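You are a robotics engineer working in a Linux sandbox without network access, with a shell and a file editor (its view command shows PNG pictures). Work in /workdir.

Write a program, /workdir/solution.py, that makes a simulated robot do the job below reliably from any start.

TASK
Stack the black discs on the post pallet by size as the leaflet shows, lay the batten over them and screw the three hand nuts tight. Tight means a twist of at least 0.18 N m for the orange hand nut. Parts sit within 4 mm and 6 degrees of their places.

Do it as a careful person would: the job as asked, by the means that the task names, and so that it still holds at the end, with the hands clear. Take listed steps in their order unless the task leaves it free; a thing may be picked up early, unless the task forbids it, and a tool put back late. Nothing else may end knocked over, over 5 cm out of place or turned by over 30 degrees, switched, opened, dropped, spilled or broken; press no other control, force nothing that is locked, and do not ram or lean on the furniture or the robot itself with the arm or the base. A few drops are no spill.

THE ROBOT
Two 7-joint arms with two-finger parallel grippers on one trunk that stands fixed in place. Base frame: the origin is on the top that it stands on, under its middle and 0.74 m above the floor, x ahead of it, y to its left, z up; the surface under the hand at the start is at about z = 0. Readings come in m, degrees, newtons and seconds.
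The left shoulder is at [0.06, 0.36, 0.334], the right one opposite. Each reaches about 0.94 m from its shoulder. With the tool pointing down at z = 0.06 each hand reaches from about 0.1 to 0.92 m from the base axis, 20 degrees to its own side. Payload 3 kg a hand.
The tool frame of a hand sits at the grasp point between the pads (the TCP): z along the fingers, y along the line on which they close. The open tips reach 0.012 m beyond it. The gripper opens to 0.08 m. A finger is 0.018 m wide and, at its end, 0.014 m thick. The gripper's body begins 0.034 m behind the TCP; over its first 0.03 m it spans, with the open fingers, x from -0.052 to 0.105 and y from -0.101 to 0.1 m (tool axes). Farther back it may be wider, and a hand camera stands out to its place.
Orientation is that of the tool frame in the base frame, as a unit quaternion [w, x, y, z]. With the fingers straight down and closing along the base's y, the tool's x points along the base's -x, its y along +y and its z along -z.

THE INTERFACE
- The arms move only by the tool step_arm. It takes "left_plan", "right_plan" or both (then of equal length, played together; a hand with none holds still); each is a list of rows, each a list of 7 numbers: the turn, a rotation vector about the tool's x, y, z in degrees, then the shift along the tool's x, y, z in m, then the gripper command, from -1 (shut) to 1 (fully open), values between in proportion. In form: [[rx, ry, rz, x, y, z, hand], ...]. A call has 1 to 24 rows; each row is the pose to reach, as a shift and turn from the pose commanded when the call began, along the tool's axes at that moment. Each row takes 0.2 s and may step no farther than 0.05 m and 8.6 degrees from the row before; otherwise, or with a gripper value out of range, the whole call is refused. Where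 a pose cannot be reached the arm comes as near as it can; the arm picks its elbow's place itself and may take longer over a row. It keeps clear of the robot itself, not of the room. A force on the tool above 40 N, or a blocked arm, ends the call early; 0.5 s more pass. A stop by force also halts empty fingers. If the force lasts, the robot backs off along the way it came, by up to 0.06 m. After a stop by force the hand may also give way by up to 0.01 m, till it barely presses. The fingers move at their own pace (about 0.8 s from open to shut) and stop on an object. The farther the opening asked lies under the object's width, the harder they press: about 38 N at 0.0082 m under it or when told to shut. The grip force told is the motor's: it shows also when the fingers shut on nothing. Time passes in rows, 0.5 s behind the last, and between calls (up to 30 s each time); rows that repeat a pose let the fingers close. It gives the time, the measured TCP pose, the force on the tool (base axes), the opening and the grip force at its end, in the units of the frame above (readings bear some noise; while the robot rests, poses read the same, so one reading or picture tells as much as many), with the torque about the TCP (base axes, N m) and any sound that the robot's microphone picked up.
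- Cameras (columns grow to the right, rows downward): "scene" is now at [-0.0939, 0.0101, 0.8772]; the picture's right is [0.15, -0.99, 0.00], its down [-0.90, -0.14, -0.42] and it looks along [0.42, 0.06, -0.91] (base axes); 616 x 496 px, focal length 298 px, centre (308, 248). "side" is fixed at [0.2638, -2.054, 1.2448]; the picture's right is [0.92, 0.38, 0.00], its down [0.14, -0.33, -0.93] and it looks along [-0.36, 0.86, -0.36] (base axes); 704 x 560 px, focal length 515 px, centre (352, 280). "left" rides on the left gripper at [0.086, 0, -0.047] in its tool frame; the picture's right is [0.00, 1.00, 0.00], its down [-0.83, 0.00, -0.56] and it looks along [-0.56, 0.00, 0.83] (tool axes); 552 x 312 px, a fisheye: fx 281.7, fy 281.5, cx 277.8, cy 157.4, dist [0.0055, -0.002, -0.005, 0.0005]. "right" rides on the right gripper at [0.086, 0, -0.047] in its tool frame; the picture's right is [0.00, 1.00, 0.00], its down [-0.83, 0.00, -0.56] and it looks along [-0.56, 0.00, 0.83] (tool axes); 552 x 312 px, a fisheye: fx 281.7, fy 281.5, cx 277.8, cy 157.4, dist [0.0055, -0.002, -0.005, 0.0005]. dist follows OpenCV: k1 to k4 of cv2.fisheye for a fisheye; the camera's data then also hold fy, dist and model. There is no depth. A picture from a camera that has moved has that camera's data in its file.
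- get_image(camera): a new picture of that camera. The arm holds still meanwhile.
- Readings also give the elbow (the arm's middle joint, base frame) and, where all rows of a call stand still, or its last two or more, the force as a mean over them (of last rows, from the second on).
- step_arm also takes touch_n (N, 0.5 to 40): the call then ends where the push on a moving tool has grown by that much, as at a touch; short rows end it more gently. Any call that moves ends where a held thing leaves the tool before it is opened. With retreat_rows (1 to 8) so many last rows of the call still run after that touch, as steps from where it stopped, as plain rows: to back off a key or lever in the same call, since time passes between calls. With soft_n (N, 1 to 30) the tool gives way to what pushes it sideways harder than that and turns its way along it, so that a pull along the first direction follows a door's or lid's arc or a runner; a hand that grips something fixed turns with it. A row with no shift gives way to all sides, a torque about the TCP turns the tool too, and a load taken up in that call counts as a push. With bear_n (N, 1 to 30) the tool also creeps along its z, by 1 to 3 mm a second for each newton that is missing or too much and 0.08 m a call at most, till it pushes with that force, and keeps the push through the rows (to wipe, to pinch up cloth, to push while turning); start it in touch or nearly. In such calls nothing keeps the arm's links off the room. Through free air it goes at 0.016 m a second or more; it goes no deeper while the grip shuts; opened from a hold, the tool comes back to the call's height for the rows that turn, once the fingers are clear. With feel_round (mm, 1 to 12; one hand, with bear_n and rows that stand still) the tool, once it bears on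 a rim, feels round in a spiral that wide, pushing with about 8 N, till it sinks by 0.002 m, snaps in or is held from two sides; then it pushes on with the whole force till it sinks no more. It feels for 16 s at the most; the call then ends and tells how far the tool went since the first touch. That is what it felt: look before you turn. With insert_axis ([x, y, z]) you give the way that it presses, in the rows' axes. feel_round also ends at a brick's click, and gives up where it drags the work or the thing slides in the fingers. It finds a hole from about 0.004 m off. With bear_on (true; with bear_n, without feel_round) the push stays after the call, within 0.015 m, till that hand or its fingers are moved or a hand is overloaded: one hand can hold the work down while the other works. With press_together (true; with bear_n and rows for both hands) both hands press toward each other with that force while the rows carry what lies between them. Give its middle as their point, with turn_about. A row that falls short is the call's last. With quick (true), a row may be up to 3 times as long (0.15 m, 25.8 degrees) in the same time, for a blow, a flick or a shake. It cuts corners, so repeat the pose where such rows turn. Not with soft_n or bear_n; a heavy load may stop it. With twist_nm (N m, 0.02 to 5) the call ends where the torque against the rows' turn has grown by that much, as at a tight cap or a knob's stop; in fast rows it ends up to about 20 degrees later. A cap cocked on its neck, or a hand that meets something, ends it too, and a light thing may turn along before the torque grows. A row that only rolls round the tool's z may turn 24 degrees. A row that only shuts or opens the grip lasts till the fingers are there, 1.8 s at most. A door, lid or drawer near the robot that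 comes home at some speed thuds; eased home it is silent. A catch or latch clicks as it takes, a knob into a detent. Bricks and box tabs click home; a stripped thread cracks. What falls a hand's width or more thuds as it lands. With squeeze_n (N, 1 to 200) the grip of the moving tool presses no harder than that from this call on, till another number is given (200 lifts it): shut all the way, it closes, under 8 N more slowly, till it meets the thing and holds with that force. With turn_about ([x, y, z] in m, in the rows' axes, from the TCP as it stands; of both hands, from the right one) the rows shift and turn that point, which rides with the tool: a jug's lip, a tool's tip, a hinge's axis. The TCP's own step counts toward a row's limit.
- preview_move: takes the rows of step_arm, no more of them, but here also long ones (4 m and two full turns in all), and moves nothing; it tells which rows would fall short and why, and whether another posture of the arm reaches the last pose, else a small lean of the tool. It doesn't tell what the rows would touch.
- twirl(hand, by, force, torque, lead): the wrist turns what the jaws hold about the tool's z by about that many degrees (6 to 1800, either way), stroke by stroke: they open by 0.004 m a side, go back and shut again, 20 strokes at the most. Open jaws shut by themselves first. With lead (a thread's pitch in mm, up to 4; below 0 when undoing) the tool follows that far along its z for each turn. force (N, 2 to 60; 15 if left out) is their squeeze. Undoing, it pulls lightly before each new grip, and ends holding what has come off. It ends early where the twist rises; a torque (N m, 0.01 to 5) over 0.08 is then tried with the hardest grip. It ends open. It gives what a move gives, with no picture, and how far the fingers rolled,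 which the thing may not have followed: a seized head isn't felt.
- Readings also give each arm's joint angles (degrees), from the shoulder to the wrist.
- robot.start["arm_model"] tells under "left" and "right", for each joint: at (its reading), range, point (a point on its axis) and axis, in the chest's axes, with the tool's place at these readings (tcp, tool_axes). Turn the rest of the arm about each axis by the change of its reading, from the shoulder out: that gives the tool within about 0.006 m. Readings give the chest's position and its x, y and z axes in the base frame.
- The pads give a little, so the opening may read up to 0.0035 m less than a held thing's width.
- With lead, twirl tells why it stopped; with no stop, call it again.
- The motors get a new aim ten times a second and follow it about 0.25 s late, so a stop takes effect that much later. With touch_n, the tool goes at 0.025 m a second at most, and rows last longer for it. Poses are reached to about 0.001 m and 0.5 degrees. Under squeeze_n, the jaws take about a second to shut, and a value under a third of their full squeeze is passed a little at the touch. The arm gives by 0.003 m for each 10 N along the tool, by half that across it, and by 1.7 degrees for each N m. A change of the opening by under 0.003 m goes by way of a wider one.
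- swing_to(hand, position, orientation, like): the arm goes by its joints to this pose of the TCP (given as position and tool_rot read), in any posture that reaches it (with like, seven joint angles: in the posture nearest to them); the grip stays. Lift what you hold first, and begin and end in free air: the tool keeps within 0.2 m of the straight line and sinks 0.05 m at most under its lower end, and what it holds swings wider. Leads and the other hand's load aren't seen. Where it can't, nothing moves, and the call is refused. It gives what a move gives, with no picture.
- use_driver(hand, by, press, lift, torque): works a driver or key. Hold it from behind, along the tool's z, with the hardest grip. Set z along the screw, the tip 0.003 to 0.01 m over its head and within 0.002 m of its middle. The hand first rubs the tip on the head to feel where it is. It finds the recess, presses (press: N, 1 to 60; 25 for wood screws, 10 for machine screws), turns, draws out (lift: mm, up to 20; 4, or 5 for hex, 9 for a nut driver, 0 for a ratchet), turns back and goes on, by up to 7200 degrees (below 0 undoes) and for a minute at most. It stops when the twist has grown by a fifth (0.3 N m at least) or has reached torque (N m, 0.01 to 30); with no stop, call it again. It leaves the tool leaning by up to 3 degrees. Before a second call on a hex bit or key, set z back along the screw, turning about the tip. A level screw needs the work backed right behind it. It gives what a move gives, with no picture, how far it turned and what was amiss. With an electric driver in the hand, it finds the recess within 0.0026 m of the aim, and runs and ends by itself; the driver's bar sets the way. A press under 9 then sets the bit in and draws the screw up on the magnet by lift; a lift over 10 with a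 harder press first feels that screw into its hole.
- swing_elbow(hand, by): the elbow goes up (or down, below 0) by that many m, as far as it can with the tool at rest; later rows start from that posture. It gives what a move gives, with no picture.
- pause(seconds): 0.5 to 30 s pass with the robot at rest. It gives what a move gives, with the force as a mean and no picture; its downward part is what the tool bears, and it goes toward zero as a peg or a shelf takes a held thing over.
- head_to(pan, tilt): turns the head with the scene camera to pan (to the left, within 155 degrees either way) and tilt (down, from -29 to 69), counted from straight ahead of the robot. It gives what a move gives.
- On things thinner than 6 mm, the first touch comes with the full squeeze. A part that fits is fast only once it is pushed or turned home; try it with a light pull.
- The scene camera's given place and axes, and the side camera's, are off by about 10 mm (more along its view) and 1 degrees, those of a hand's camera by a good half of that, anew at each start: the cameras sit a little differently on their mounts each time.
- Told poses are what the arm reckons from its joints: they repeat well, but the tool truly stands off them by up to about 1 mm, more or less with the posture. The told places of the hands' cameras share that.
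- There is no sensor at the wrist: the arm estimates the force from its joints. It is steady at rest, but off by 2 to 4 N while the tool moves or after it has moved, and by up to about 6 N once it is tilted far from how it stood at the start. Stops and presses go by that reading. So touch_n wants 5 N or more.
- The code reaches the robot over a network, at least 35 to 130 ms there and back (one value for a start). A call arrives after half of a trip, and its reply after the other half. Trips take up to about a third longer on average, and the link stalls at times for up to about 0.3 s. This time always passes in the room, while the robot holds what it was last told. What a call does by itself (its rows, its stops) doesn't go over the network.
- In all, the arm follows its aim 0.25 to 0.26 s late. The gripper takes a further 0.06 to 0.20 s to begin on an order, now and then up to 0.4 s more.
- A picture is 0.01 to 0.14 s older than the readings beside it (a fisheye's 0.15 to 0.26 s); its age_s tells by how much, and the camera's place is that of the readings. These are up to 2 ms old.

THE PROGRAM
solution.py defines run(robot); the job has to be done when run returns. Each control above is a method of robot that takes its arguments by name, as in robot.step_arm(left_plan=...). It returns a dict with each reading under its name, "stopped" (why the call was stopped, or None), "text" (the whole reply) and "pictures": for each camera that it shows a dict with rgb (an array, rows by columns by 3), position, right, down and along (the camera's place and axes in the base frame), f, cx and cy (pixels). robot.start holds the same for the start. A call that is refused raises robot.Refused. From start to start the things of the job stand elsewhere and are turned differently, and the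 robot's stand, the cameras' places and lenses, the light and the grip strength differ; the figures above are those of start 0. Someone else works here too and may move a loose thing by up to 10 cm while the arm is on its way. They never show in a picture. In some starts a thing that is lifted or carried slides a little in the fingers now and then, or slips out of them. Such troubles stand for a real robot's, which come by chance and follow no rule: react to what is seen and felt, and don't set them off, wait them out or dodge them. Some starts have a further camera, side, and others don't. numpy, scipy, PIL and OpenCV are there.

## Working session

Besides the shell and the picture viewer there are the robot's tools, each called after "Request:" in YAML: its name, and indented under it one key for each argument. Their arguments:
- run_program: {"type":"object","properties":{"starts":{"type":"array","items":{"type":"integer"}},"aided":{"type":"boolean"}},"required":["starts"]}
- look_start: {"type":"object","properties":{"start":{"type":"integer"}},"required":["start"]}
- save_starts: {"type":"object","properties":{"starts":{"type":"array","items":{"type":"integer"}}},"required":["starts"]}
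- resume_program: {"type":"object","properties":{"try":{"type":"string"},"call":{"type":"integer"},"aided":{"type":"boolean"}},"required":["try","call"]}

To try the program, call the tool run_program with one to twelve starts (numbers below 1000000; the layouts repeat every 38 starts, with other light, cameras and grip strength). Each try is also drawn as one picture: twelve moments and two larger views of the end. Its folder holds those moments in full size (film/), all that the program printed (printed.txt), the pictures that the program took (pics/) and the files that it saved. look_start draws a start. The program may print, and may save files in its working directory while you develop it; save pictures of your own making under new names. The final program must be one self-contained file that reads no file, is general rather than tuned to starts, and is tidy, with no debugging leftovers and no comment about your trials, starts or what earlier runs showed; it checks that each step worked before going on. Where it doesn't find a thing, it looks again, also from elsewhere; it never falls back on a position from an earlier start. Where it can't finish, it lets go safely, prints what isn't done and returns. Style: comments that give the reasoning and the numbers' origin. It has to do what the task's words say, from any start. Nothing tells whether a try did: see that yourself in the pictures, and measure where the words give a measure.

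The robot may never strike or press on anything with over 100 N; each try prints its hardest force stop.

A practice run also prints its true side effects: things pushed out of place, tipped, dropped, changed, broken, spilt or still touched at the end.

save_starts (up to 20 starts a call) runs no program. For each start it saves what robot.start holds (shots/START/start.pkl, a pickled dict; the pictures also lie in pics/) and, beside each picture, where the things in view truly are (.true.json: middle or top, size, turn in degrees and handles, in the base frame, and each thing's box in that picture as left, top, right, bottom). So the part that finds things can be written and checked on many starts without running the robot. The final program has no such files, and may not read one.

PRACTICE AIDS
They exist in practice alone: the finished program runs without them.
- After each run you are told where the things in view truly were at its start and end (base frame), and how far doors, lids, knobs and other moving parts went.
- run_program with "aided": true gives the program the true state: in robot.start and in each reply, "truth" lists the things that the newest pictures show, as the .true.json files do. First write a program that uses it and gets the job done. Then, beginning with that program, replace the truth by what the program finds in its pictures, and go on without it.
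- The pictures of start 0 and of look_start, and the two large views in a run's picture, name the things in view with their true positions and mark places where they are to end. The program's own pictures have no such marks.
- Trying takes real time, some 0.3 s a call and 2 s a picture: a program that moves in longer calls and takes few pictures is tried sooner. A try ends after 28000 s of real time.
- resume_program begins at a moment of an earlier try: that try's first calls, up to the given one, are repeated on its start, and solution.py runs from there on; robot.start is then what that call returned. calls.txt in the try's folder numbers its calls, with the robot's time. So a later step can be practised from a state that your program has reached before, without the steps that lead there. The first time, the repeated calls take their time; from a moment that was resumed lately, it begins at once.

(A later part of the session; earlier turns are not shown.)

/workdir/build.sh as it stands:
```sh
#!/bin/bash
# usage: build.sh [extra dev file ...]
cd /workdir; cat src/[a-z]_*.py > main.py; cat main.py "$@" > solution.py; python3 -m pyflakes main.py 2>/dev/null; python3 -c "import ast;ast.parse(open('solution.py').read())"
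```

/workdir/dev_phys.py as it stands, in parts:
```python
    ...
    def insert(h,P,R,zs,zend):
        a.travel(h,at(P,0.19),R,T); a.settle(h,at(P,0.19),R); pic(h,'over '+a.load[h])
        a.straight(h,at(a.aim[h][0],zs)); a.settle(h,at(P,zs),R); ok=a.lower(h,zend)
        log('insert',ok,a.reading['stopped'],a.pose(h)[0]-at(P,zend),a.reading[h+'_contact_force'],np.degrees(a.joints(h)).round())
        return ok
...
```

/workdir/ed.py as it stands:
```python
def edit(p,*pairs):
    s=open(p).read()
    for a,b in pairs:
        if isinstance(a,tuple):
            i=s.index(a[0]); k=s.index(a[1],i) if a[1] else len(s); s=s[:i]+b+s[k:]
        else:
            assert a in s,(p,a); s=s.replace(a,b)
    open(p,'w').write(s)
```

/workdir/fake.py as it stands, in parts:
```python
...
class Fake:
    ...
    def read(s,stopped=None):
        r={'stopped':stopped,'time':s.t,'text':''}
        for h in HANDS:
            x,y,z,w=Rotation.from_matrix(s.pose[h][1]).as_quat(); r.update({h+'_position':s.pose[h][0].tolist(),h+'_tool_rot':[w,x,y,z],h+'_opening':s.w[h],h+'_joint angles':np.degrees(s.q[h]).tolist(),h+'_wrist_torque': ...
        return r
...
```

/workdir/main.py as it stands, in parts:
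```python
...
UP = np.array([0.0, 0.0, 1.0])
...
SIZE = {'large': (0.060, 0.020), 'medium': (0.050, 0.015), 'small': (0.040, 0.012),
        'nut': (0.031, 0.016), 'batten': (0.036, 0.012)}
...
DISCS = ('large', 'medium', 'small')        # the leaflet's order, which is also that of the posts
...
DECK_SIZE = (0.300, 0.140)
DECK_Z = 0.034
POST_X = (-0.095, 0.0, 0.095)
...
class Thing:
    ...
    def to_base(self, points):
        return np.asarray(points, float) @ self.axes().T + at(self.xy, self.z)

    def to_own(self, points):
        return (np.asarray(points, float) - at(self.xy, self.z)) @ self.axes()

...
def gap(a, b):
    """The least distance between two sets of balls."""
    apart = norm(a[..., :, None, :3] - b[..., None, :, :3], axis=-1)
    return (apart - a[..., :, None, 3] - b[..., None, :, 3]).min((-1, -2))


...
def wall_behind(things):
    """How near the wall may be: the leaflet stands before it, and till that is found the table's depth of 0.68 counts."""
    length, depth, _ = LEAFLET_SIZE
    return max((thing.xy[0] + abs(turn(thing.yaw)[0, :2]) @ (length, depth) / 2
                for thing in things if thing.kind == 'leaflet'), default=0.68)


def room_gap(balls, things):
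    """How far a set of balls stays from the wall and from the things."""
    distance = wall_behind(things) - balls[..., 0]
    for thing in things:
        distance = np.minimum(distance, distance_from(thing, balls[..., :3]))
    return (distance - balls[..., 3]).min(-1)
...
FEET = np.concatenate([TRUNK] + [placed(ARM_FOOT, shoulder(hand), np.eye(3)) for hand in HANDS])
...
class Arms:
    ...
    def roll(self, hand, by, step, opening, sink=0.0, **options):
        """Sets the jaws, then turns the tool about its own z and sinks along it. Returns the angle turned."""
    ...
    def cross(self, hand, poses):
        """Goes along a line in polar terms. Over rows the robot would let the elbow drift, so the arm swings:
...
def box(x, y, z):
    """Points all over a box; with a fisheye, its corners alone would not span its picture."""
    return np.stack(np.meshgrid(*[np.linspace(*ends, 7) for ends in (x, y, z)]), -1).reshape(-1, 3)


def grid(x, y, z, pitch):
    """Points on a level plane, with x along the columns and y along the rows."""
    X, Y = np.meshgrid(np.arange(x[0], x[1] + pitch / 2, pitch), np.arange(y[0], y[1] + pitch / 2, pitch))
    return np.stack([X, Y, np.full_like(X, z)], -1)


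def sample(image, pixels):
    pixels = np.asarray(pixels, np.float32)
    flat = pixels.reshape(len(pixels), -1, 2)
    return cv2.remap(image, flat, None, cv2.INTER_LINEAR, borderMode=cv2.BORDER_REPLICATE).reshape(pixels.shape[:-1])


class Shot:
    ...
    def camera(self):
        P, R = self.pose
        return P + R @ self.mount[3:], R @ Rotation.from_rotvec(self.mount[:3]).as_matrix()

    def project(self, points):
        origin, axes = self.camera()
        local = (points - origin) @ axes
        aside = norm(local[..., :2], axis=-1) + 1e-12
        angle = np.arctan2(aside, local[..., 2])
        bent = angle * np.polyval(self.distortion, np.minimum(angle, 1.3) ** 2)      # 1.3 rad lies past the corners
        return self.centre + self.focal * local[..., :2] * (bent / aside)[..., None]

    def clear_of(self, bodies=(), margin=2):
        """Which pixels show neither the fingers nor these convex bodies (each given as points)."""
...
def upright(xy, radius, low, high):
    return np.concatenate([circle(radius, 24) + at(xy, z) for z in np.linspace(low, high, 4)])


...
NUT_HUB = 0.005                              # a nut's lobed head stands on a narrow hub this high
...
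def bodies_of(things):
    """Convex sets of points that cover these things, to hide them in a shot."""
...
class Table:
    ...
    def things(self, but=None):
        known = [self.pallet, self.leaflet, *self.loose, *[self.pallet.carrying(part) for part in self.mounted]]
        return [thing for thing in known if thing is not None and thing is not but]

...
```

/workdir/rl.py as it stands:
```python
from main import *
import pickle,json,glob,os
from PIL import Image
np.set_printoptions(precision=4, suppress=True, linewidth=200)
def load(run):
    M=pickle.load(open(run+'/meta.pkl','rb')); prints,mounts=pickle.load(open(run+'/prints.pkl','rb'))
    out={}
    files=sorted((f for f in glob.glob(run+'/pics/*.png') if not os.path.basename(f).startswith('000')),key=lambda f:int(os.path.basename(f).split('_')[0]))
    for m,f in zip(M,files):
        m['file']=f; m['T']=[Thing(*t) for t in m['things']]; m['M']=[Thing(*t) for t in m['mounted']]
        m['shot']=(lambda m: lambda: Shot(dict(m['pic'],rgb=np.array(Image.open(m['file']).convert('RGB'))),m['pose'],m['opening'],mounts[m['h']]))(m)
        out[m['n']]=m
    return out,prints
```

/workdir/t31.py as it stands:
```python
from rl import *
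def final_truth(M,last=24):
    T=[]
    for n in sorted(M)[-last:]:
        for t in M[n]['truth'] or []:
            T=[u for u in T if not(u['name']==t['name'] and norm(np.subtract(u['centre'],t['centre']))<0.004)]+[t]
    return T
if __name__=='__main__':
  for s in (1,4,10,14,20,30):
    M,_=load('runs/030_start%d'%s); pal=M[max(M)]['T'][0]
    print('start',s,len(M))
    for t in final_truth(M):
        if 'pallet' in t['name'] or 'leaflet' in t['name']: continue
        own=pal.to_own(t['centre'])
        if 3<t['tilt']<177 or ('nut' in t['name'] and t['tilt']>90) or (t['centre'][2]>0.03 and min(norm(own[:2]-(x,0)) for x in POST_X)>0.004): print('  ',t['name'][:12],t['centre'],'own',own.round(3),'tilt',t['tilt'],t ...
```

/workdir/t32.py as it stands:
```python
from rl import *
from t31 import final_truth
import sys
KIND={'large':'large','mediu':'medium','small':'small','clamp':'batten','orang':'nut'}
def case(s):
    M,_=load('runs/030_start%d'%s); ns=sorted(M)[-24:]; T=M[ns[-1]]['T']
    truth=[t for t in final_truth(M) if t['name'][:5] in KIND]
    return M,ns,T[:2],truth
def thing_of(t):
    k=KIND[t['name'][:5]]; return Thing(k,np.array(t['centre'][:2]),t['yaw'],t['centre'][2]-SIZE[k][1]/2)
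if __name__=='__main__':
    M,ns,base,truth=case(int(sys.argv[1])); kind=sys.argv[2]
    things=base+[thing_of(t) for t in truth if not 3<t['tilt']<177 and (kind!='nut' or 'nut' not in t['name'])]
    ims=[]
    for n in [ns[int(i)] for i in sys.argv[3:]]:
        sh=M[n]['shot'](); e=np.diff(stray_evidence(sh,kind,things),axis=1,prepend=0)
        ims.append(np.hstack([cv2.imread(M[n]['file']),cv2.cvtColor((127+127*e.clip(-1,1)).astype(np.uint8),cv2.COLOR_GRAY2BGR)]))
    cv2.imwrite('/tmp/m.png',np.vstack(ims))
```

View /tmp/m.png

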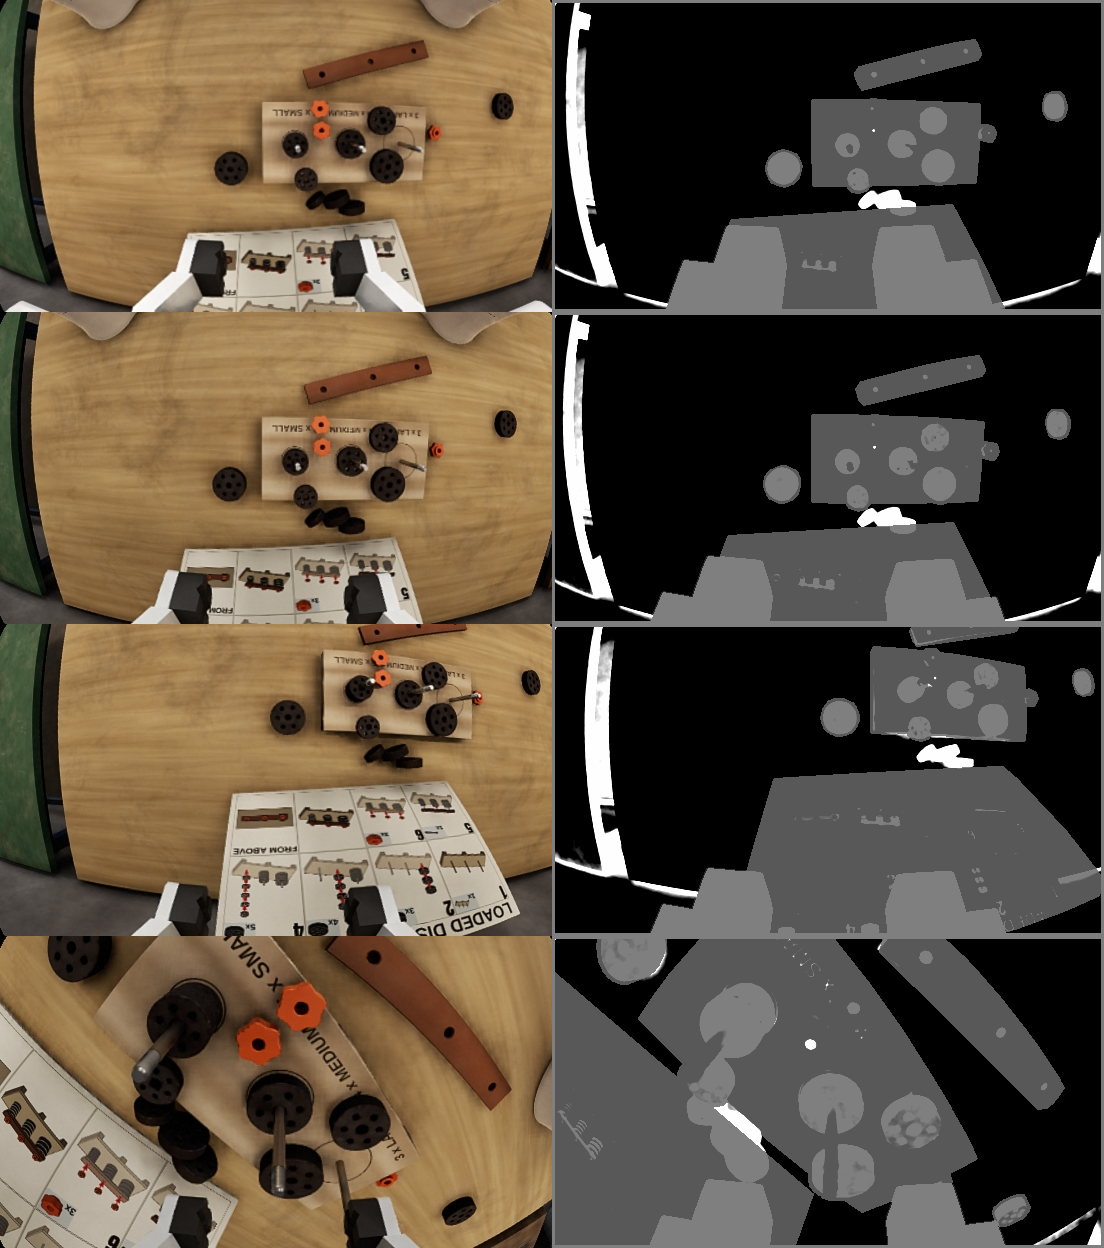

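```bash
cd /workdir && cat > src/f_stray.py <<'E'


# ---------------------------------------------------------------------------------------------
# Finding a disc or nut that has fallen and stands on edge, leans or lies on top of something
# ---------------------------------------------------------------------------------------------

def stray_evidence(shot, kind, things):
    """For each pixel: 1 where it has this kind's colour and no known thing explains that, -1 where it
    has another, and less where a known thing may hide the part."""
    if kind == 'nut':                         # redder than the table by 0.9; the batten is so by 0.4
        coloured = (shot.redness - np.median(shot.redness) - 0.6) / 0.1
        unexplained = shot.clear_of(bodies_of([thing for thing in things if thing.kind == 'nut']), 1)
    else:
        darkest, usual = np.percentile(shot.light, (1, 60))
        coloured = ((usual - shot.light) / (usual - darkest) - 0.55) / 0.1
        # It is dark under the deck too, so of the pallet only the deck's top counts.
        deck = things[0].to_base(box(*[(-side / 2, side / 2) for side in DECK_SIZE], (DECK_Z, DECK_Z)))
        unexplained = (shot.clear_of(bodies_of([thing for thing in things if thing.kind in DISCS]), 1)
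                       * np.maximum(shot.clear_of(bodies_of(things[:1]), 1), 1 - shot.clear_of([deck], 1)))
    unhidden = 0.3 * shot.clear_of() + 0.7 * shot.clear_of(bodies_of(things), 1)
    return coloured.clip(-1, 1) * np.where(coloured > 0, unexplained, unhidden)


def contrast(views, size, middles, axes):
    """For trial poses of a short cylinder: the evidence in its silhouettes less that in a ring of the
    same area round them. A true pose that nothing hides gets 2 for each pixel of its silhouettes."""
    # Round half of one rim, along the side, and back by the other rim.
    angle = np.radians([*range(0, 181, 20), 180])
    half = np.array([size[0] * np.cos(angle), size[0] * np.sin(angle), [size[1]] * 10 + [0]]).T / 2
    total, area = 0, 1.0
    for shot, row_sums in views:
        sight = middles - shot.camera()[0]
        facing = axes * np.where((axes * sight).sum(1, keepdims=True) > 0, -1, 1)
        sideways = np.cross(sight, facing)
        sideways /= norm(sideways, axis=1, keepdims=True) + 1e-12
        outline = np.concatenate([half, -half]) @ np.stack([sideways, np.cross(facing, sideways), facing], 1)
        centre = shot.project(middles[:, None])
        spokes = shot.project(middles[:, None] + outline) - centre
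        # Green's theorem: the sum over a polygon is that of the row sums along its edge.
        onward = np.roll(spokes, -1, 1)
        rise, between = (onward - spokes)[..., 1], (onward + spokes) / 2
        inner, outer = (scale * (sample(row_sums, centre + scale * between - (0.5, 0)) * rise).sum(1) for scale in (1, 1.41))
        in_picture = (abs(centre[:, 0] - shot.centre) < shot.centre).all(1)
        total, area = total + 2 * inner - outer, area + in_picture * (between[..., 0] * rise).sum(1)
    return total, area


def find_stray(shots, kind, things, span):
    """The likeliest pose of a part that is not among the things (the pallet first): (contrast, part)."""
    size = (0.0285, SIZE[kind][1] - NUT_HUB) if kind == 'nut' else SIZE[kind]        # of a nut, its head
    maps = [stray_evidence(shot, kind, things) for shot in shots]
    views = [(shot, np.cumsum(evidence, 1, dtype=np.float32)) for shot, evidence in zip(shots, maps)]
    places = np.concatenate([grid((0, wall_behind(things)), span, z, 0.008) for z in np.arange(0.008, 0.13, 0.016)])
    support = sum(sample(evidence, shot.project(places)) for shot, evidence in zip(shots, maps))
    places = places[support > 1]
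    places = places[room_gap(np.insert(places, 3, 0, 1)[:, None], things) > 0][:30000]
    total, area = contrast(views, size, places, UP + 0 * places) if len(places) else (np.zeros(0), 1)
    places = places[np.argsort(-total / area)]
    dice, best = np.random.default_rng(0), (0.0, None)
    for _ in range(3):
        if not len(places):
            break
        near = [view for view in views if (abs(view[0].project(places[0]) - view[0].centre) < view[0].centre).all()]
        # Each round keeps the best tenth of the poses and scatters new ones round them, ever more closely.
        middles, axes = np.tile(places[0], (60, 1)), np.zeros((60, 3))
        for spread in 0.7 ** np.arange(9):
            middles = middles.repeat(10, 0) + dice.normal(0, 0.007 * spread, (600, 3))
            axes = axes.repeat(10, 0) + dice.normal(0, 0.5 * spread, (600, 3))
            axes /= norm(axes, axis=1, keepdims=True)
            total, area = contrast(near, size, middles, axes)
            kept = np.argsort(-total)[:60]
            middles, axes, score = middles[kept], axes[kept], (total / area)[kept[0]]
        if score > best[0]:
            best = (score, middles[0], axes[0])
        places = places[norm(places - places[0], axis=1) > size[0]]
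    return best
E
cat > t33.py <<'E'
from t32 import *
import time
for s in map(int,sys.argv[1:]):
    M,ns,base,truth=case(s); shots=[M[n]['shot']() for n in ns]; shots=shots[:20]
    for t in truth:
        own=base[0].to_own(t['centre']); k=KIND[t['name'][:5]]
        if k=='batten': continue
        if not(3<t['tilt']<177 or ('nut' in t['name'] and t['tilt']>90) or (t['centre'][2]>0.03 and min(norm(own[:2]-(x,0)) for x in POST_X)>0.004)): continue
        others=[]
        for u in truth:
            if u is t: continue
            o=thing_of(u)
            if 3<u['tilt']<177: others+=[replace(o,z=z) for z in np.linspace(u['foot_top_z'][0]+0.006,u['foot_top_z'][1]-0.006-SIZE[o.kind][1],3)]
            else: others.append(o)
        t0=time.time(); r=find_stray(shots,k,base+others,(-0.7,0.7))
        if r[1] is None: print(s,k,t['centre'],'NONE'); continue
        print(s,k,t['centre'],'tilt',min(t['tilt'],180-t['tilt']),'| score %.2f'%r[0],'err',((r[1]-t['centre'])*1000).round(1),'lean %.0f'%np.degrees(np.arccos(abs(r[2][2]))),'%.1fs'%(time.time()-t0))
    r=[find_stray(shots,k,base+[thing_of(u) for u in truth if not 3<u['tilt']<177]+[replace(thing_of(u),z=z) for u in truth if 3<u['tilt']<177 for z in np.linspace(u['foot_top_z'][0],u['foot_top_z'][1]-0.012,4)],(-0.7,0.7))[:2] for k in ('large','small','nut')]
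    print('   false:',r)
E
./build.sh; (python3 t33.py 1 4 10 > /tmp/a.txt 2>&1 &  python3 t33.py 14 30 20 > /tmp/b.txt 2>&1; wait; cat /tmp/a.txt /tmp/b.txt)
```

```text
1 medium [0.327, -0.077, 0.042] NONE
1 medium [0.389, 0.069, 0.055] NONE
1 small [0.432, -0.047, 0.04] NONE
1 small [0.393, -0.038, 0.047] NONE
1 nut [0.386, 0.033, 0.049] NONE
1 nut [0.31, -0.07, 0.057] NONE
   false: [(0.0, None), (0.0, None), (0.0, None)]
4 large [0.415, 0.19, 0.044] NONE
4 medium [0.335, 0.177, 0.042] NONE
4 medium [0.479, 0.104, 0.024] NONE
4 medium [0.496, 0.135, 0.025] NONE
4 small [0.438, 0.046, 0.04] NONE
4 small [0.483, 0.067, 0.019] NONE
4 nut [0.356, 0.309, 0.008] NONE
4 nut [0.317, 0.067, 0.042] NONE
   false: [(0.0, None), (0.0, None), (0.0, None)]
10 nut [0.441, -0.137, 0.062] NONE
10 large [0.45, -0.123, 0.044] NONE
10 large [0.383, -0.037, 0.044] NONE
10 medium [0.447, -0.233, 0.042] NONE
10 small [0.489, -0.243, 0.014] NONE
10 small [0.384, -0.295, 0.052] NONE
10 small [0.382, -0.318, 0.04] NONE
10 small [0.436, -0.235, 0.055] NONE
10 nut [0.471, -0.489, 0.008] NONE
10 nut [0.381, -0.128, 0.042] NONE
   false: [(0.0, None), (0.0, None), (0.0, None)]
14 medium [0.416, 0.04, 0.042] NONE
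14 medium [0.431, -0.008, 0.042] NONE
14 small [0.386, -0.195, 0.013] NONE
14 nut [0.426, -0.023, 0.057] NONE
14 nut [0.387, 0.123, 0.082] NONE
   false: [(0.0, None), (0.0, None), (0.0, None)]
30 large [0.361, -0.09, 0.044] NONE
30 medium [0.427, 0.089, 0.042] NONE
30 medium [0.546, 0.058, 0.024] NONE
30 small [0.44, 0.114, 0.054] NONE
   false: [(0.0, None), (0.0, None), (0.0, None)]
   false: [(0.0, None), (0.0, None), (0.0, None)]
```

```bash
cd /workdir && python3 - <<'E'
from ed import edit
edit('src/f_stray.py',("sideways = np.cross(sight, facing)","sideways = np.cross(facing, sight)"),("np.cross(facing, sideways), facing]","np.cross(sideways, facing), facing]"))
E
./build.sh; export OMP_NUM_THREADS=1 OPENBLAS_NUM_THREADS=1; (python3 t33.py 1 4 10 > /tmp/a.txt 2>&1 &  python3 t33.py 14 30 20 > /tmp/b.txt 2>&1; wait; cat /tmp/a.txt /tmp/b.txt)
```

```text
1 medium [0.327, -0.077, 0.042] tilt 0 | score 3.44 err [-241.    82.8   99. ] lean 23 1.0s
1 medium [0.389, 0.069, 0.055] tilt 39 | score 3.51 err [-311.   -74.1   72.1] lean 8 0.9s
1 small [0.432, -0.047, 0.04] tilt 0 | score 1.06 err [-374.1   55.1   58.5] lean 64 1.0s
1 small [0.393, -0.038, 0.047] tilt 23 | score 0.98 err [-325.6   37.3   71.3] lean 57 0.9s
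1 nut [0.386, 0.033, 0.049] tilt 68 | score 0.89 err [-185.1   25.8  -45.7] lean 16 0.8s
1 nut [0.31, -0.07, 0.057] tilt 0 | score 0.87 err [ 1.  -0.1  1.8] lean 13 0.8s
   false: [(np.float64(1.1774723003241612), array([0.7692, 0.4313, 0.0437])), (np.float64(1.0068134027890812), array([0.0577, 0.0095, 0.0978])), (np.float64(0.8552772403046447), array([0.202 , 0.0594, 0.0023]))]
4 large [0.415, 0.19, 0.044] tilt 0 | score 1.06 err [-372.1 -187.7   30.5] lean 29 1.5s
4 medium [0.335, 0.177, 0.042] tilt 0 | score 1.28 err [-264.7 -169.6   96.1] lean 57 1.3s
4 medium [0.479, 0.104, 0.024] tilt 90 | score 1.25 err [-403.6 -106.7  116.7] lean 72 1.3s
4 medium [0.496, 0.135, 0.025] tilt 90 | score 1.28 err [-425.7 -127.6  113.1] lean 57 1.3s
4 small [0.438, 0.046, 0.04] tilt 0 | score 2.50 err [230.7 619.5  69.6] lean 76 1.5s
4 small [0.483, 0.067, 0.019] tilt 90 | score 2.50 err [185.7 598.5  90.6] lean 76 1.5s
4 nut [0.356, 0.309, 0.008] tilt 0 | score 1.29 err [-0.3  2.  -3.7] lean 27 1.6s
4 nut [0.317, 0.067, 0.042] tilt 0 | score 0.76 err [36.6  2.4  1.8] lean 8 1.1s
   false: [(np.float64(1.029127296526306), array([0.0467, 0.0037, 0.0785])), (np.float64(2.5010139335075507), array([0.6687, 0.6655, 0.1096])), (np.float64(0.7604493507519988), array([0.3538, 0.0696, 0.0436]))]
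10 nut [0.441, -0.137, 0.062] tilt 0 | score 0.63 err [ 1.5 -0.1 -2.3] lean 30 1.1s
10 large [0.45, -0.123, 0.044] tilt 0 | score 1.07 err [-415.3  110.5   23. ] lean 46 1.4s
10 large [0.383, -0.037, 0.044] tilt 0 | score 1.29 err [-336.7   15.8   24.5] lean 68 1.2s
10 medium [0.447, -0.233, 0.042] tilt 0 | score 1.09 err [133.  756.1 -32.6] lean 16 1.1s
10 small [0.489, -0.243, 0.014] tilt 27 | score 2.68 err [-475.6  203.1   27.7] lean 19 1.0s
10 small [0.384, -0.295, 0.052] tilt 0 | score 2.68 err [-370.6  255.1  -10.3] lean 19 1.1s
10 small [0.382, -0.318, 0.04] tilt 0 | score 2.68 err [-368.6  278.1    1.7] lean 19 1.4s
10 small [0.436, -0.235, 0.055] tilt 0 | score 2.68 err [-422.6  195.1  -13.3] lean 19 1.3s
10 nut [0.471, -0.489, 0.008] tilt 0 | score 1.07 err [ 0.4  1.4 -3.8] lean 11 0.8s
10 nut [0.381, -0.128, 0.042] tilt 0 | score 0.73 err [-0.2  1.  -2.3] lean 7 0.9s
   false: [(np.float64(1.0748336298950416), array([ 0.0347, -0.0125,  0.067 ])), (np.float64(2.6831161175365423), array([ 0.0134, -0.0399,  0.0417])), (0.0, None)]
14 medium [0.416, 0.04, 0.042] tilt 0 | score 1.04 err [-357.8  -40.4   66.9] lean 42 0.8s
14 medium [0.431, -0.008, 0.042] tilt 0 | score 0.98 err [-369.4    5.3   74.8] lean 35 0.8s
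14 small [0.386, -0.195, 0.013] tilt 23 | score 1.26 err [-314.7  196.3  100.1] lean 74 0.8s
14 nut [0.426, -0.023, 0.057] tilt 0 | score 0.95 err [ -93.2 -158.3  -53.9] lean 31 1.0s
14 nut [0.387, 0.123, 0.082] tilt 0 | score 0.95 err [ -54.2 -304.3  -78.9] lean 31 1.1s
   false: [(np.float64(1.023839031837221), array([ 0.0534, -0.0007,  0.1035])), (np.float64(1.260920757305541), array([0.0713, 0.0013, 0.1131])), (np.float64(0.9733221395841235), array([ 0.3328, -0.1814,  0.0021]))]
30 large [0.361, -0.09, 0.044] tilt 0 | score 1.82 err [201.3 786.8  16.1] lean 23 1.0s
30 medium [0.427, 0.089, 0.042] tilt 0 | score 2.31 err [130.5 610.5  19.6] lean 39 1.1s
30 medium [0.546, 0.058, 0.024] tilt 52 | score 2.91 err [ 28.5 646.4  40.4] lean 43 1.0s
30 small [0.44, 0.114, 0.054] tilt 13 | score 1.97 err [114.4 590.4  -3.7] lean 14 1.2s
   false: [(np.float64(1.8244256728834665), array([0.5623, 0.6968, 0.0601])), (np.float64(1.9701884003054355), array([0.5544, 0.7044, 0.0503])), (np.float64(1.9418118264963364), array([0.0998, 0.2347, 0.0087]))]
   false: [(np.float64(1.0085392832733788), array([ 0.0571, -0.0031,  0.1178])), (np.float64(0.9616651018580125), array([0.0672, 0.001 , 0.116 ])), (np.float64(1.7989353700705528), array([0.2068, 0.279 , 0.0074]))]
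```

```bash
cd /workdir && python3 - <<'E'
from ed import edit
edit('src/f_stray.py',
("total, area = total + 2 * inner - outer, area + in_picture","total, area = total + in_picture * (2 * inner - outer), area + in_picture"),
("""    places = places[support > 1]
    places = places[room_gap(np.insert(places, 3, 0, 1)[:, None], things) > 0][:30000]
""","""    balls = np.insert(places[support > 2], 3, 0, 1)[:, None]
    places = balls[(room_gap(balls, things) > 0) & (gap(balls, FEET) > 0.02), 0, :3]
"""),
("        near = [view for view in views if (abs(view[0].project(places[0]) - view[0].centre) < view[0].centre).all()]\n",""),
("contrast(near,","contrast(views,"))
s=open('t33.py').read().replace("(-0.7,0.7)","span").replace("    for t in truth:\n","    span=np.percentile([t.xy[1] for t in M[sorted(M)[20]]['T']],(0,100))+(-0.05,0.05)\n    for t in truth:\n",1)
s=s.replace("np.linspace(u['foot_top_z'][0]+0.006,u['foot_top_z'][1]-0.006-SIZE[o.kind][1],3)","np.linspace(u['foot_top_z'][0]+0.003,u['foot_top_z'][1]-0.003-SIZE[o.kind][1],4)")
open('t33.py','w').write(s)
E
./build.sh; export OMP_NUM_THREADS=1 OPENBLAS_NUM_THREADS=1; (python3 t33.py 1 4 10 > /tmp/a.txt 2>&1 &  python3 t33.py 14 30 > /tmp/b.txt 2>&1; wait; cat /tmp/a.txt /tmp/b.txt | sed 's/np.float64//g; s/array//g')
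```

```text
1 medium [0.327, -0.077, 0.042] tilt 0 | score 1.48 err [453.3 525.3 -19.9] lean 81 3.0s
1 medium [0.389, 0.069, 0.055] tilt 39 | score 1.48 err [391.3 379.3 -32.9] lean 81 3.1s
1 small [0.432, -0.047, 0.04] tilt 0 | score 1.48 err [346.5 417.9  -2.7] lean 34 2.9s
1 small [0.393, -0.038, 0.047] tilt 23 | score 1.48 err [385.5 408.9  -9.7] lean 34 2.7s
1 nut [0.386, 0.033, 0.049] tilt 68 | score 0.87 err [-184.3   25.7  -46. ] lean 42 2.1s
1 nut [0.31, -0.07, 0.057] tilt 0 | score 0.88 err [0.7 0.3 0.7] lean 18 1.8s
   false: [((2.4370690990065613), ([0.7846, 0.4403, 0.0266])), ((2.0597266052402885), ([0.7783, 0.4449, 0.0261])), ((0.862388101715638), ([0.2011, 0.0592, 0.0022]))]
4 large [0.415, 0.19, 0.044] tilt 0 | score 1.10 err [-344.  -193.    97.8] lean 54 2.5s
4 medium [0.335, 0.177, 0.042] tilt 0 | score 1.50 err [-264.9 -175.5   93.4] lean 61 2.5s
4 medium [0.479, 0.104, 0.024] tilt 90 | score 1.54 err [-407.6 -102.7  112.6] lean 62 2.7s
4 medium [0.496, 0.135, 0.025] tilt 90 | score 1.50 err [-425.9 -133.5  110.4] lean 61 2.1s
4 small [0.438, 0.046, 0.04] tilt 0 | score 2.06 err [-351.8  -34.7  100.7] lean 85 2.3s
4 small [0.483, 0.067, 0.019] tilt 90 | score 1.59 err [-410.   -63.7  118.9] lean 61 3.5s
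4 nut [0.356, 0.309, 0.008] tilt 0 | score 1.24 err [-0.8  1.4 -3.2] lean 27 1.6s
4 nut [0.317, 0.067, 0.042] tilt 0 | score 0.75 err [37.1  2.6  1.7] lean 9 2.1s
   false: [((1.1940845079004507), ([0.0652, 0.0049, 0.1346])), ((1.4379966800144057), ([0.071 , 0.0035, 0.1379])), ((0.7623763904217389), ([0.3538, 0.07  , 0.0434]))]
10 nut [0.441, -0.137, 0.062] tilt 0 | score 0.63 err [ 1.5  0.2 -3. ] lean 30 1.0s
10 large [0.45, -0.123, 0.044] tilt 0 | score 0.87 err [-398.2  120.2   55.9] lean 65 2.3s
10 large [0.383, -0.037, 0.044] tilt 0 | score 0.92 err [ 1.3  0.7 -1.8] lean 10 2.6s
10 medium [0.447, -0.233, 0.042] tilt 0 | score 0.74 err [-385.3  229.7   75.1] lean 30 3.7s
10 small [0.489, -0.243, 0.014] tilt 27 | score 0.80 err [260.2 370.4  57.5] lean 46 3.3s
10 small [0.384, -0.295, 0.052] tilt 0 | score 0.89 err [363.9 428.8  25.2] lean 57 2.2s
10 small [0.382, -0.318, 0.04] tilt 0 | score 0.80 err [367.2 445.4  31.5] lean 46 2.1s
10 small [0.436, -0.235, 0.055] tilt 0 | score 0.89 err [311.9 368.8  22.2] lean 57 2.1s
10 nut [0.471, -0.489, 0.008] tilt 0 | score 1.07 err [ 0.7  1.3 -4.5] lean 11 0.8s
10 nut [0.381, -0.128, 0.042] tilt 0 | score 0.74 err [ 1.   0.7 -4. ] lean 9 0.8s
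   false: [((0.8131075506564184), ([ 0.0511, -0.    ,  0.1053])), ((0.8885481239347001), ([0.7479, 0.1338, 0.0772])), (0.0, None)]
14 medium [0.416, 0.04, 0.042] tilt 0 | score 0.93 err [-327.2  -32.9   69.1] lean 88 2.5s
14 medium [0.431, -0.008, 0.042] tilt 0 | score 1.31 err [-330.5    9.1   74.9] lean 22 4.0s
14 small [0.386, -0.195, 0.013] tilt 23 | score 2.33 err [-286.5  200.7  102.3] lean 36 3.0s
14 nut [0.426, -0.023, 0.057] tilt 0 | score 0.95 err [ -91.4 -157.8  -52.6] lean 16 2.2s
14 nut [0.387, 0.123, 0.082] tilt 0 | score 0.95 err [ -52.4 -303.8  -77.6] lean 16 2.5s
   false: [((1.1586886581465947), ([0.0868, 0.0189, 0.1066])), ((1.8783305344774108), ([0.0931, 0.0069, 0.1094])), ((0.9496285555282696), ([ 0.3348, -0.1809,  0.0068]))]
30 large [0.361, -0.09, 0.044] tilt 0 | score 0.94 err [-303.3   96.4   68. ] lean 54 2.6s
30 medium [0.427, 0.089, 0.042] tilt 0 | score 1.11 err [-365.2  -90.4   73.7] lean 41 2.5s
30 medium [0.546, 0.058, 0.024] tilt 52 | score 0.97 err [-480.1  -53.4   87.4] lean 65 2.5s
30 small [0.44, 0.114, 0.054] tilt 13 | score 1.07 err [-370.8 -114.6   63.1] lean 55 2.9s
   false: [((1.0402197651140253), ([0.0558, 0.0037, 0.1083])), ((1.0725958726047984), ([ 0.0692, -0.0006,  0.1171])), ((2.154354661598225), ([0.1078, 0.2374, 0.0088]))]
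```

```bash
cd /workdir && cat > src/f_stray.py <<'E'


# ---------------------------------------------------------------------------------------------
# Finding a disc or nut that has fallen and stands on edge, leans or lies on top of something
# ---------------------------------------------------------------------------------------------

def stray_evidence(shot, kind, things):
    """For each pixel: 1 where it has this kind's colour and no known thing explains that, -1 where it
    has another, and less where a known thing may hide the part. The first of the things is the pallet."""
    if kind == 'nut':                         # redder than the table by 0.9; the batten is so by 0.4
        coloured = (shot.redness - np.median(shot.redness) - 0.6) / 0.1
        unexplained = shot.clear_of(bodies_of([thing for thing in things if thing.kind == 'nut']), 1)
    else:
        darkest, usual = np.percentile(shot.light, (1, 60))
        coloured = ((usual - shot.light) / (usual - darkest) - 0.55) / 0.1
        trunk = [box((-0.1, 0.075), (-0.05, 0.05), (0, 0.11)), upright((-0.01, 0), 0.04, 0.1, 0.3)]
        # It is dark under the deck too, so of the pallet only the deck's top counts.
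        deck = things[0].to_base(box(*[(-side / 2, side / 2) for side in DECK_SIZE], (DECK_Z, DECK_Z)))
        unexplained = (shot.clear_of(trunk + bodies_of([thing for thing in things if thing.kind in DISCS]), 1)
                       * np.maximum(shot.clear_of(bodies_of(things[:1]), 1), 1 - shot.clear_of([deck], 1)))
    unhidden = 0.4 * shot.clear_of() + 0.6 * shot.clear_of(bodies_of(things), 1)
    return coloured.clip(-1, 1) * np.where(coloured > 0, unexplained, unhidden)


def contrast(views, size, middles, axes):
    """For trial poses of a short cylinder: the evidence inside its silhouettes less that just outside, 2 at best."""
    # Round half of one rim, along the side, and back by the other rim.
    angle = np.radians([*range(0, 181, 30), 180])
    half = np.array([size[0] * np.cos(angle), size[0] * np.sin(angle), [size[1]] * 7 + [0]]).T / 2
    total, weights = 0, 1e-6
    for shot, evidence in views:
        sight = middles - shot.camera()[0]
        facing = axes * np.where((axes * sight).sum(1, keepdims=True) > 0, -1, 1)
        sideways = np.cross(facing, sight)
        sideways /= norm(sideways, axis=1, keepdims=True) + 1e-12
        outline = np.concatenate([half, -half]) @ np.stack([sideways, np.cross(sideways, facing), facing], 1)
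        centre = shot.project(middles[:, None])
        spokes = shot.project(middles[:, None] + outline) - centre
        inside, outside = (np.mean([sample(evidence, centre + scale * spokes) for scale in scales], (0, 2))
                           for scales in ((0.4, 0.75, 0.92), (1.08, 1.3)))
        weight = (abs(centre[:, 0] - shot.centre) < shot.centre).all(1) / norm(sight, axis=1)
        total, weights = total + weight * (inside - outside), weights + weight
    return total / weights


def find_stray(shots, kind, things, span):
    """The likeliest pose of a part that is not among the things: (contrast, part)."""
    size = (0.0285, SIZE[kind][1] - NUT_HUB) if kind == 'nut' else SIZE[kind]        # of a nut, its head
    views = [(shot, stray_evidence(shot, kind, things)) for shot in shots]
    places = np.concatenate([grid((0, wall_behind(things) - 0.06), span, z, 0.008) for z in np.arange(0.008, 0.13, 0.012)])
    places = places[sum(sample(evidence, shot.project(places)) for shot, evidence in views) > 1.5]
    room = room_gap(np.insert(places, 3, 0, 1)[:, None], things)
    places = places[(room > 0) & (np.minimum(room, places[:, 2]) < 0.035)]            # it rests on something
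    if len(places):
        places = places[np.argsort(-contrast(views, size, places, UP + 0 * places))]
    dice, best = np.random.default_rng(0), (0.0, None, None)
    for _ in range(3):
        if not len(places):
            break
        # Each round keeps the best tenth of the poses and scatters new ones round them, ever more closely.
        middles, axes = np.tile(places[0], (60, 1)), np.zeros((60, 3))
        for spread in 0.7 ** np.arange(9):
            middles = middles.repeat(10, 0) + dice.normal(0, 0.006 * spread, (600, 3))
            axes = axes.repeat(10, 0) + dice.normal(0, 0.5 * spread, (600, 3))
            axes /= norm(axes, axis=1, keepdims=True)
            scores = contrast(views, size, middles, axes)
            kept = np.argsort(-scores)[:60]
            middles, axes = middles[kept], axes[kept]
        if scores.max() > best[0]:
            best = (scores.max(), middles[0], axes[0])
        places = places[norm(places - places[0], axis=1) > size[0]]
    return best
E
./build.sh; export OMP_NUM_THREADS=1 OPENBLAS_NUM_THREADS=1; (python3 t33.py 1 4 10 > /tmp/a.txt 2>&1 &  python3 t33.py 14 30 > /tmp/b.txt 2>&1; wait; cat /tmp/a.txt /tmp/b.txt | sed 's/np.float64//g; s/array//g')
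```

```text
1 medium [0.327, -0.077, 0.042] tilt 0 | score 0.89 err [-0.6 -0.2 -5.1] lean 20 1.5s
1 medium [0.389, 0.069, 0.055] tilt 39 | score 0.86 err [ 1.4 -1.2 -0.3] lean 59 1.4s
1 small [0.432, -0.047, 0.04] tilt 0 | score 0.88 err [-0.1 -0.4 -2.8] lean 14 1.3s
1 small [0.393, -0.038, 0.047] tilt 23 | score 0.92 err [-1.1  0.8 -3.6] lean 41 1.3s
1 nut [0.386, 0.033, 0.049] tilt 68 | score 0.88 err [-1.2  0.3  1.4] lean 57 1.2s
1 nut [0.31, -0.07, 0.057] tilt 0 | score 0.75 err [ 0.6 -0.1 -0.8] lean 8 1.2s
   false: [((0.3390436308126085), ([0.1459, 0.0087, 0.0112])), ((0.5207242411252101), ([ 0.6182, -0.0315,  0.0736])), ((0.7331580080131541), ([0.2015, 0.0577, 0.0013]))]
4 large [0.415, 0.19, 0.044] tilt 0 | score 1.03 err [ 0.5 -0.1 -2.6] lean 11 1.3s
4 medium [0.335, 0.177, 0.042] tilt 0 | score 0.80 err [-0.9  0.2 -4.3] lean 30 1.3s
4 medium [0.479, 0.104, 0.024] tilt 90 | score 0.55 err [-0.   0.8 -0.8] lean 89 1.3s
4 medium [0.496, 0.135, 0.025] tilt 90 | score 0.62 err [ 0.8 -1.  -2.8] lean 88 1.4s
4 small [0.438, 0.046, 0.04] tilt 0 | score 0.81 err [-0.4  0.1 -4.5] lean 23 1.3s
4 small [0.483, 0.067, 0.019] tilt 90 | score 0.72 err [-0.7 -0.4 -2.2] lean 88 1.3s
4 nut [0.356, 0.309, 0.008] tilt 0 | score 0.84 err [-0.2 -0.8 -2.5] lean 30 0.9s
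4 nut [0.317, 0.067, 0.042] tilt 0 | score 0.67 err [36.1  2.8  1.5] lean 20 0.8s
   false: [((0.3537642486735759), ([ 0.2584,  0.0718, -0.0025])), ((0.5200472405408824), ([ 0.5881, -0.0113,  0.0743])), ((0.672282204652432), ([0.3533, 0.0698, 0.0428]))]
10 nut [0.441, -0.137, 0.062] tilt 0 | score 0.52 err [ 1.6  0.8 -3.4] lean 35 0.6s
10 large [0.45, -0.123, 0.044] tilt 0 | score 0.55 err [  3.3  -3.3 -16.6] lean 43 0.7s
10 large [0.383, -0.037, 0.044] tilt 0 | score 0.72 err [-2.1  1.8 -8.6] lean 47 0.7s
10 medium [0.447, -0.233, 0.042] tilt 0 | score 0.36 err [-1.3 -0.  -2.7] lean 31 0.7s
10 small [0.489, -0.243, 0.014] tilt 27 | score 0.67 err [ 2.6  0.4 -4.6] lean 72 0.6s
10 small [0.384, -0.295, 0.052] tilt 0 | score 0.30 err [ 1.6 -0.  -8.3] lean 84 0.6s
10 small [0.382, -0.318, 0.04] tilt 0 | score 0.43 err [ 1.1 -2.8 -3.9] lean 87 0.7s
10 small [0.436, -0.235, 0.055] NONE
10 nut [0.471, -0.489, 0.008] tilt 0 | score 1.08 err [ 0.3  0.9 -4.1] lean 20 0.7s
10 nut [0.381, -0.128, 0.042] tilt 0 | score 0.64 err [ 0.7  0.8 -2.4] lean 31 0.7s
   false: [(0.0, None), (0.0, None), (0.0, None)]
14 medium [0.416, 0.04, 0.042] tilt 0 | score 0.69 err [ 0.9  0.8 -3.9] lean 30 1.4s
14 medium [0.431, -0.008, 0.042] tilt 0 | score 0.62 err [ 0.7 -2.  -9.2] lean 36 1.5s
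14 small [0.386, -0.195, 0.013] tilt 23 | score 0.97 err [ 0.7 -0.2 -7.1] lean 48 1.3s
14 nut [0.426, -0.023, 0.057] tilt 0 | score 0.67 err [ -92.9 -157.4  -49.3] lean 42 0.9s
14 nut [0.387, 0.123, 0.082] tilt 0 | score 0.67 err [ -53.9 -303.4  -74.3] lean 42 1.2s
   false: [((0.28202180212170475), ([ 0.3137, -0.0219,  0.0409])), ((0.33061528414689445), ([ 0.3041, -0.0256,  0.0425])), ((0.6686877888512284), ([ 0.3331, -0.1804,  0.0077]))]
30 large [0.361, -0.09, 0.044] tilt 0 | score 0.84 err [-0.9 -0.5 -5.8] lean 41 1.3s
30 medium [0.427, 0.089, 0.042] tilt 0 | score 0.78 err [-0.1  0.2 -4.8] lean 28 1.3s
30 medium [0.546, 0.058, 0.024] tilt 52 | score 0.98 err [ 1.   0.1 -5.5] lean 60 1.3s
30 small [0.44, 0.114, 0.054] tilt 13 | score 0.67 err [1.6 2.7 1.1] lean 48 1.2s
   false: [((0.31829437971254937), ([ 0.59  , -0.0183,  0.0689])), ((0.5318353056198012), ([ 0.5897, -0.0158,  0.0743])), ((1.0726780248442525), ([0.1018, 0.2353, 0.0095]))]
```

```bash
cd /workdir && cat > t34.py <<'E'
from t32 import *
import main
C=[]
for s in (1,4,10,14,30):
    M,ns,base,truth=case(s); shots=[M[n]['shot']() for n in ns][:20]
    for t in truth:
        own=base[0].to_own(t['centre']); k=KIND[t['name'][:5]]
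        if k=='batten': continue
        if not(3<t['tilt']<177 or ('nut' in t['name'] and t['tilt']>90) or (t['centre'][2]>0.03 and min(norm(own[:2]-(x,0)) for x in POST_X)>0.004)): continue
        if s==10 and k in DISCS and t['centre'] not in([0.383,-0.037,0.044],[0.489,-0.243,0.014]): continue
        if s==4 and t['centre'][0]==0.317: continue
        others=[]
        for u in truth:
            if u is t: continue
            o=thing_of(u)
            if 3<u['tilt']<177: others+=[replace(o,z=z) for z in np.linspace(u['foot_top_z'][0]+0.003,u['foot_top_z'][1]-0.003-SIZE[o.kind][1],4)]
            else: others.append(o)
        C.append((s,t,k,shots,base+others))
src=open('src/f_stray.py').read()
for spec in sys.argv[1:]:
    s2=src
    for pair in filter(None,spec.split(';;')):
        a,b=pair.split('=>'); assert a in s2,a; s2=s2.replace(a,b)
    exec(s2,main.__dict__); o={'d':[],'n':[]}
    for s,t,k,shots,things in C:
        r=main.find_stray(shots,k,things,(t['centre'][1]-0.02,t['centre'][1]+0.02))
        if r[1] is None or norm(r[1]-t['centre'])>0.025: o['n' if k=='nut' else 'd'].append('lost'); continue
        dz=r[1][2]-t['centre'][2]-(0.0025*np.cos(np.radians(t['tilt'])) if k=='nut' else 0)
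        o['n' if k=='nut' else 'd'].append('%.1f/%d/%+d'%(r[0],round(dz*1000),np.degrees(np.arccos(abs(r[2][2])))-min(t['tilt'],180-t['tilt'])))
    print(spec); print('  ',*o['d']); print('  ',*o['n'],flush=True)
E
export OMP_NUM_THREADS=1 OPENBLAS_NUM_THREADS=1
SH='middles[:, None] + outline) - centre=>middles[:, None] + outline) - centre; spokes *= 1 - XX / norm(spokes, axis=2, keepdims=True)'
(python3 t34.py "" "${SH/XX/0.7}" "${SH/XX/1.3}" > /tmp/a.txt 2>&1 &  python3 t34.py "${SH/XX/0.7};;norm(sight, axis=1)=>norm(sight, axis=1)**2" "- 0.55) / 0.1=>- 0.45) / 0.1;;- 0.6) / 0.1=>- 0.45) / 0.1" "${SH/XX/0.7};;- 0.55) / 0.1=>- 0.45) / 0.1;;- 0.6) / 0.1=>- 0.45) / 0.1;;norm(sight, axis=1)=>norm(sight, axis=1)**2" > /tmp/b.txt 2>&1; wait; cat /tmp/a.txt /tmp/b.txt | sed 's/middles.*spokes \*=//')
```

```text
   0.9/-3/+20 0.9/-1/+21 0.9/-3/+12 0.9/-3/+24 1.0/-3/+10 0.8/-5/+28 0.6/-1/+0 0.6/-2/-3 0.8/-5/+24 0.7/-2/-2 0.7/-8/+45 0.7/-5/+44 0.7/-4/+30 0.6/-6/+34 1.0/-7/+21 0.8/-5/+22 0.8/-5/+28 1.0/-6/+7 0.7/0/+36
   0.9/0/-13 0.7/-3/+7 0.8/0/+27 0.5/-6/+37 1.1/-2/+20 0.6/0/+32 0.5/-6/+41 0.6/-2/+9
 1 - 0.7 / norm(spokes, axis=2, keepdims=True)
   0.9/-5/+19 0.9/-1/+10 0.9/-2/+13 0.9/-2/+5 1.1/-3/+4 0.8/-3/+23 0.6/-1/+0 0.6/-2/+0 0.9/-3/+22 0.7/-1/+0 0.7/-4/+22 0.7/-4/+43 0.7/-3/+25 0.6/-6/+31 1.0/-3/+4 0.9/-4/+21 0.8/-5/+28 1.0/-3/+0 0.7/1/+35
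   0.9/0/-17 0.7/-4/+17 0.9/0/+12 0.5/-10/+30 1.2/-2/+15 0.7/-1/+10 0.4/-10/+23 0.6/-2/+5
 1 - 1.3 / norm(spokes, axis=2, keepdims=True)
   0.9/-3/+1 0.9/0/+10 1.0/-2/+8 0.9/-1/+5 1.1/-3/+5 0.8/-4/+2 0.5/-1/-1 0.6/-2/+0 0.9/-2/+3 0.7/0/-2 0.8/-5/+22 0.6/-4/+44 0.7/-4/+24 0.6/-6/+31 0.9/-1/+6 0.9/-3/+19 0.8/-6/+30 1.0/-6/-42 0.7/0/+32
   0.9/1/-20 0.6/-3/+25 0.9/-1/+22 0.4/-11/+48 1.2/-2/+38 0.7/-1/+5 0.4/-14/+28 0.5/-3/+16
 1 - 0.7 / norm(spokes, axis=2, keepdims=True);;norm(sight, axis=1)=>norm(sight, axis=1)**2
   0.9/-4/+20 0.9/-1/+4 0.9/-2/+13 0.9/-3/-4 1.1/-3/+5 0.9/-5/+18 0.6/-1/-1 0.6/-2/-1 0.9/-3/+20 0.7/-1/+0 0.8/-5/+23 0.7/-4/+43 0.7/-3/+25 0.6/-8/+33 1.0/-2/+7 0.9/-4/+21 0.9/-5/+30 1.0/-6/-40 0.7/0/+35
   0.9/0/-18 0.8/-2/+6 1.0/-1/+21 0.6/-8/+15 1.2/-2/+9 0.8/0/+7 0.5/-9/+27 0.7/-2/+4
- 0.55) / 0.1=>- 0.45) / 0.1;;- 0.6) / 0.1=>- 0.45) / 0.1
   1.0/-5/+21 0.9/1/+19 1.1/-4/+8 1.0/-3/+18 1.2/-3/+3 1.1/-2/+5 0.5/-2/+0 0.6/-2/-4 1.1/-2/+20 0.7/-2/+0 1.1/-3/+3 0.7/-3/+42 0.9/-5/+30 0.6/-7/+33 1.0/-3/+8 1.1/-3/+1 0.9/-4/+20 1.1/-2/+4 0.8/0/+35
   lost 1.1/0/+3 1.2/1/+13 0.8/-4/+8 1.4/-2/+11 0.9/0/+15 0.7/-5/+42 0.8/-1/+2
 1 - 0.7 / norm(spokes, axis=2, keepdims=True);;- 0.55) / 0.1=>- 0.45) / 0.1;;- 0.6) / 0.1=>- 0.45) / 0.1;;norm(sight, axis=1)=>norm(sight, axis=1)**2
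   1.0/-3/+1 0.9/1/+12 1.2/-2/+8 0.9/-3/-3 1.3/-3/+4 1.2/-2/+2 0.5/-1/-1 0.7/-2/-1 1.1/-1/+3 0.6/-1/-2 1.1/-2/+3 0.7/-1/+39 0.9/-2/+28 0.6/-6/+84 1.0/-2/+6 1.1/-2/+2 1.0/-4/+20 1.1/-2/-1 0.8/0/+34
   lost 1.1/1/+0 1.3/1/+11 0.7/0/+7 1.4/-2/+40 1.0/-1/+6 0.7/-6/+46 0.8/0/+4
```

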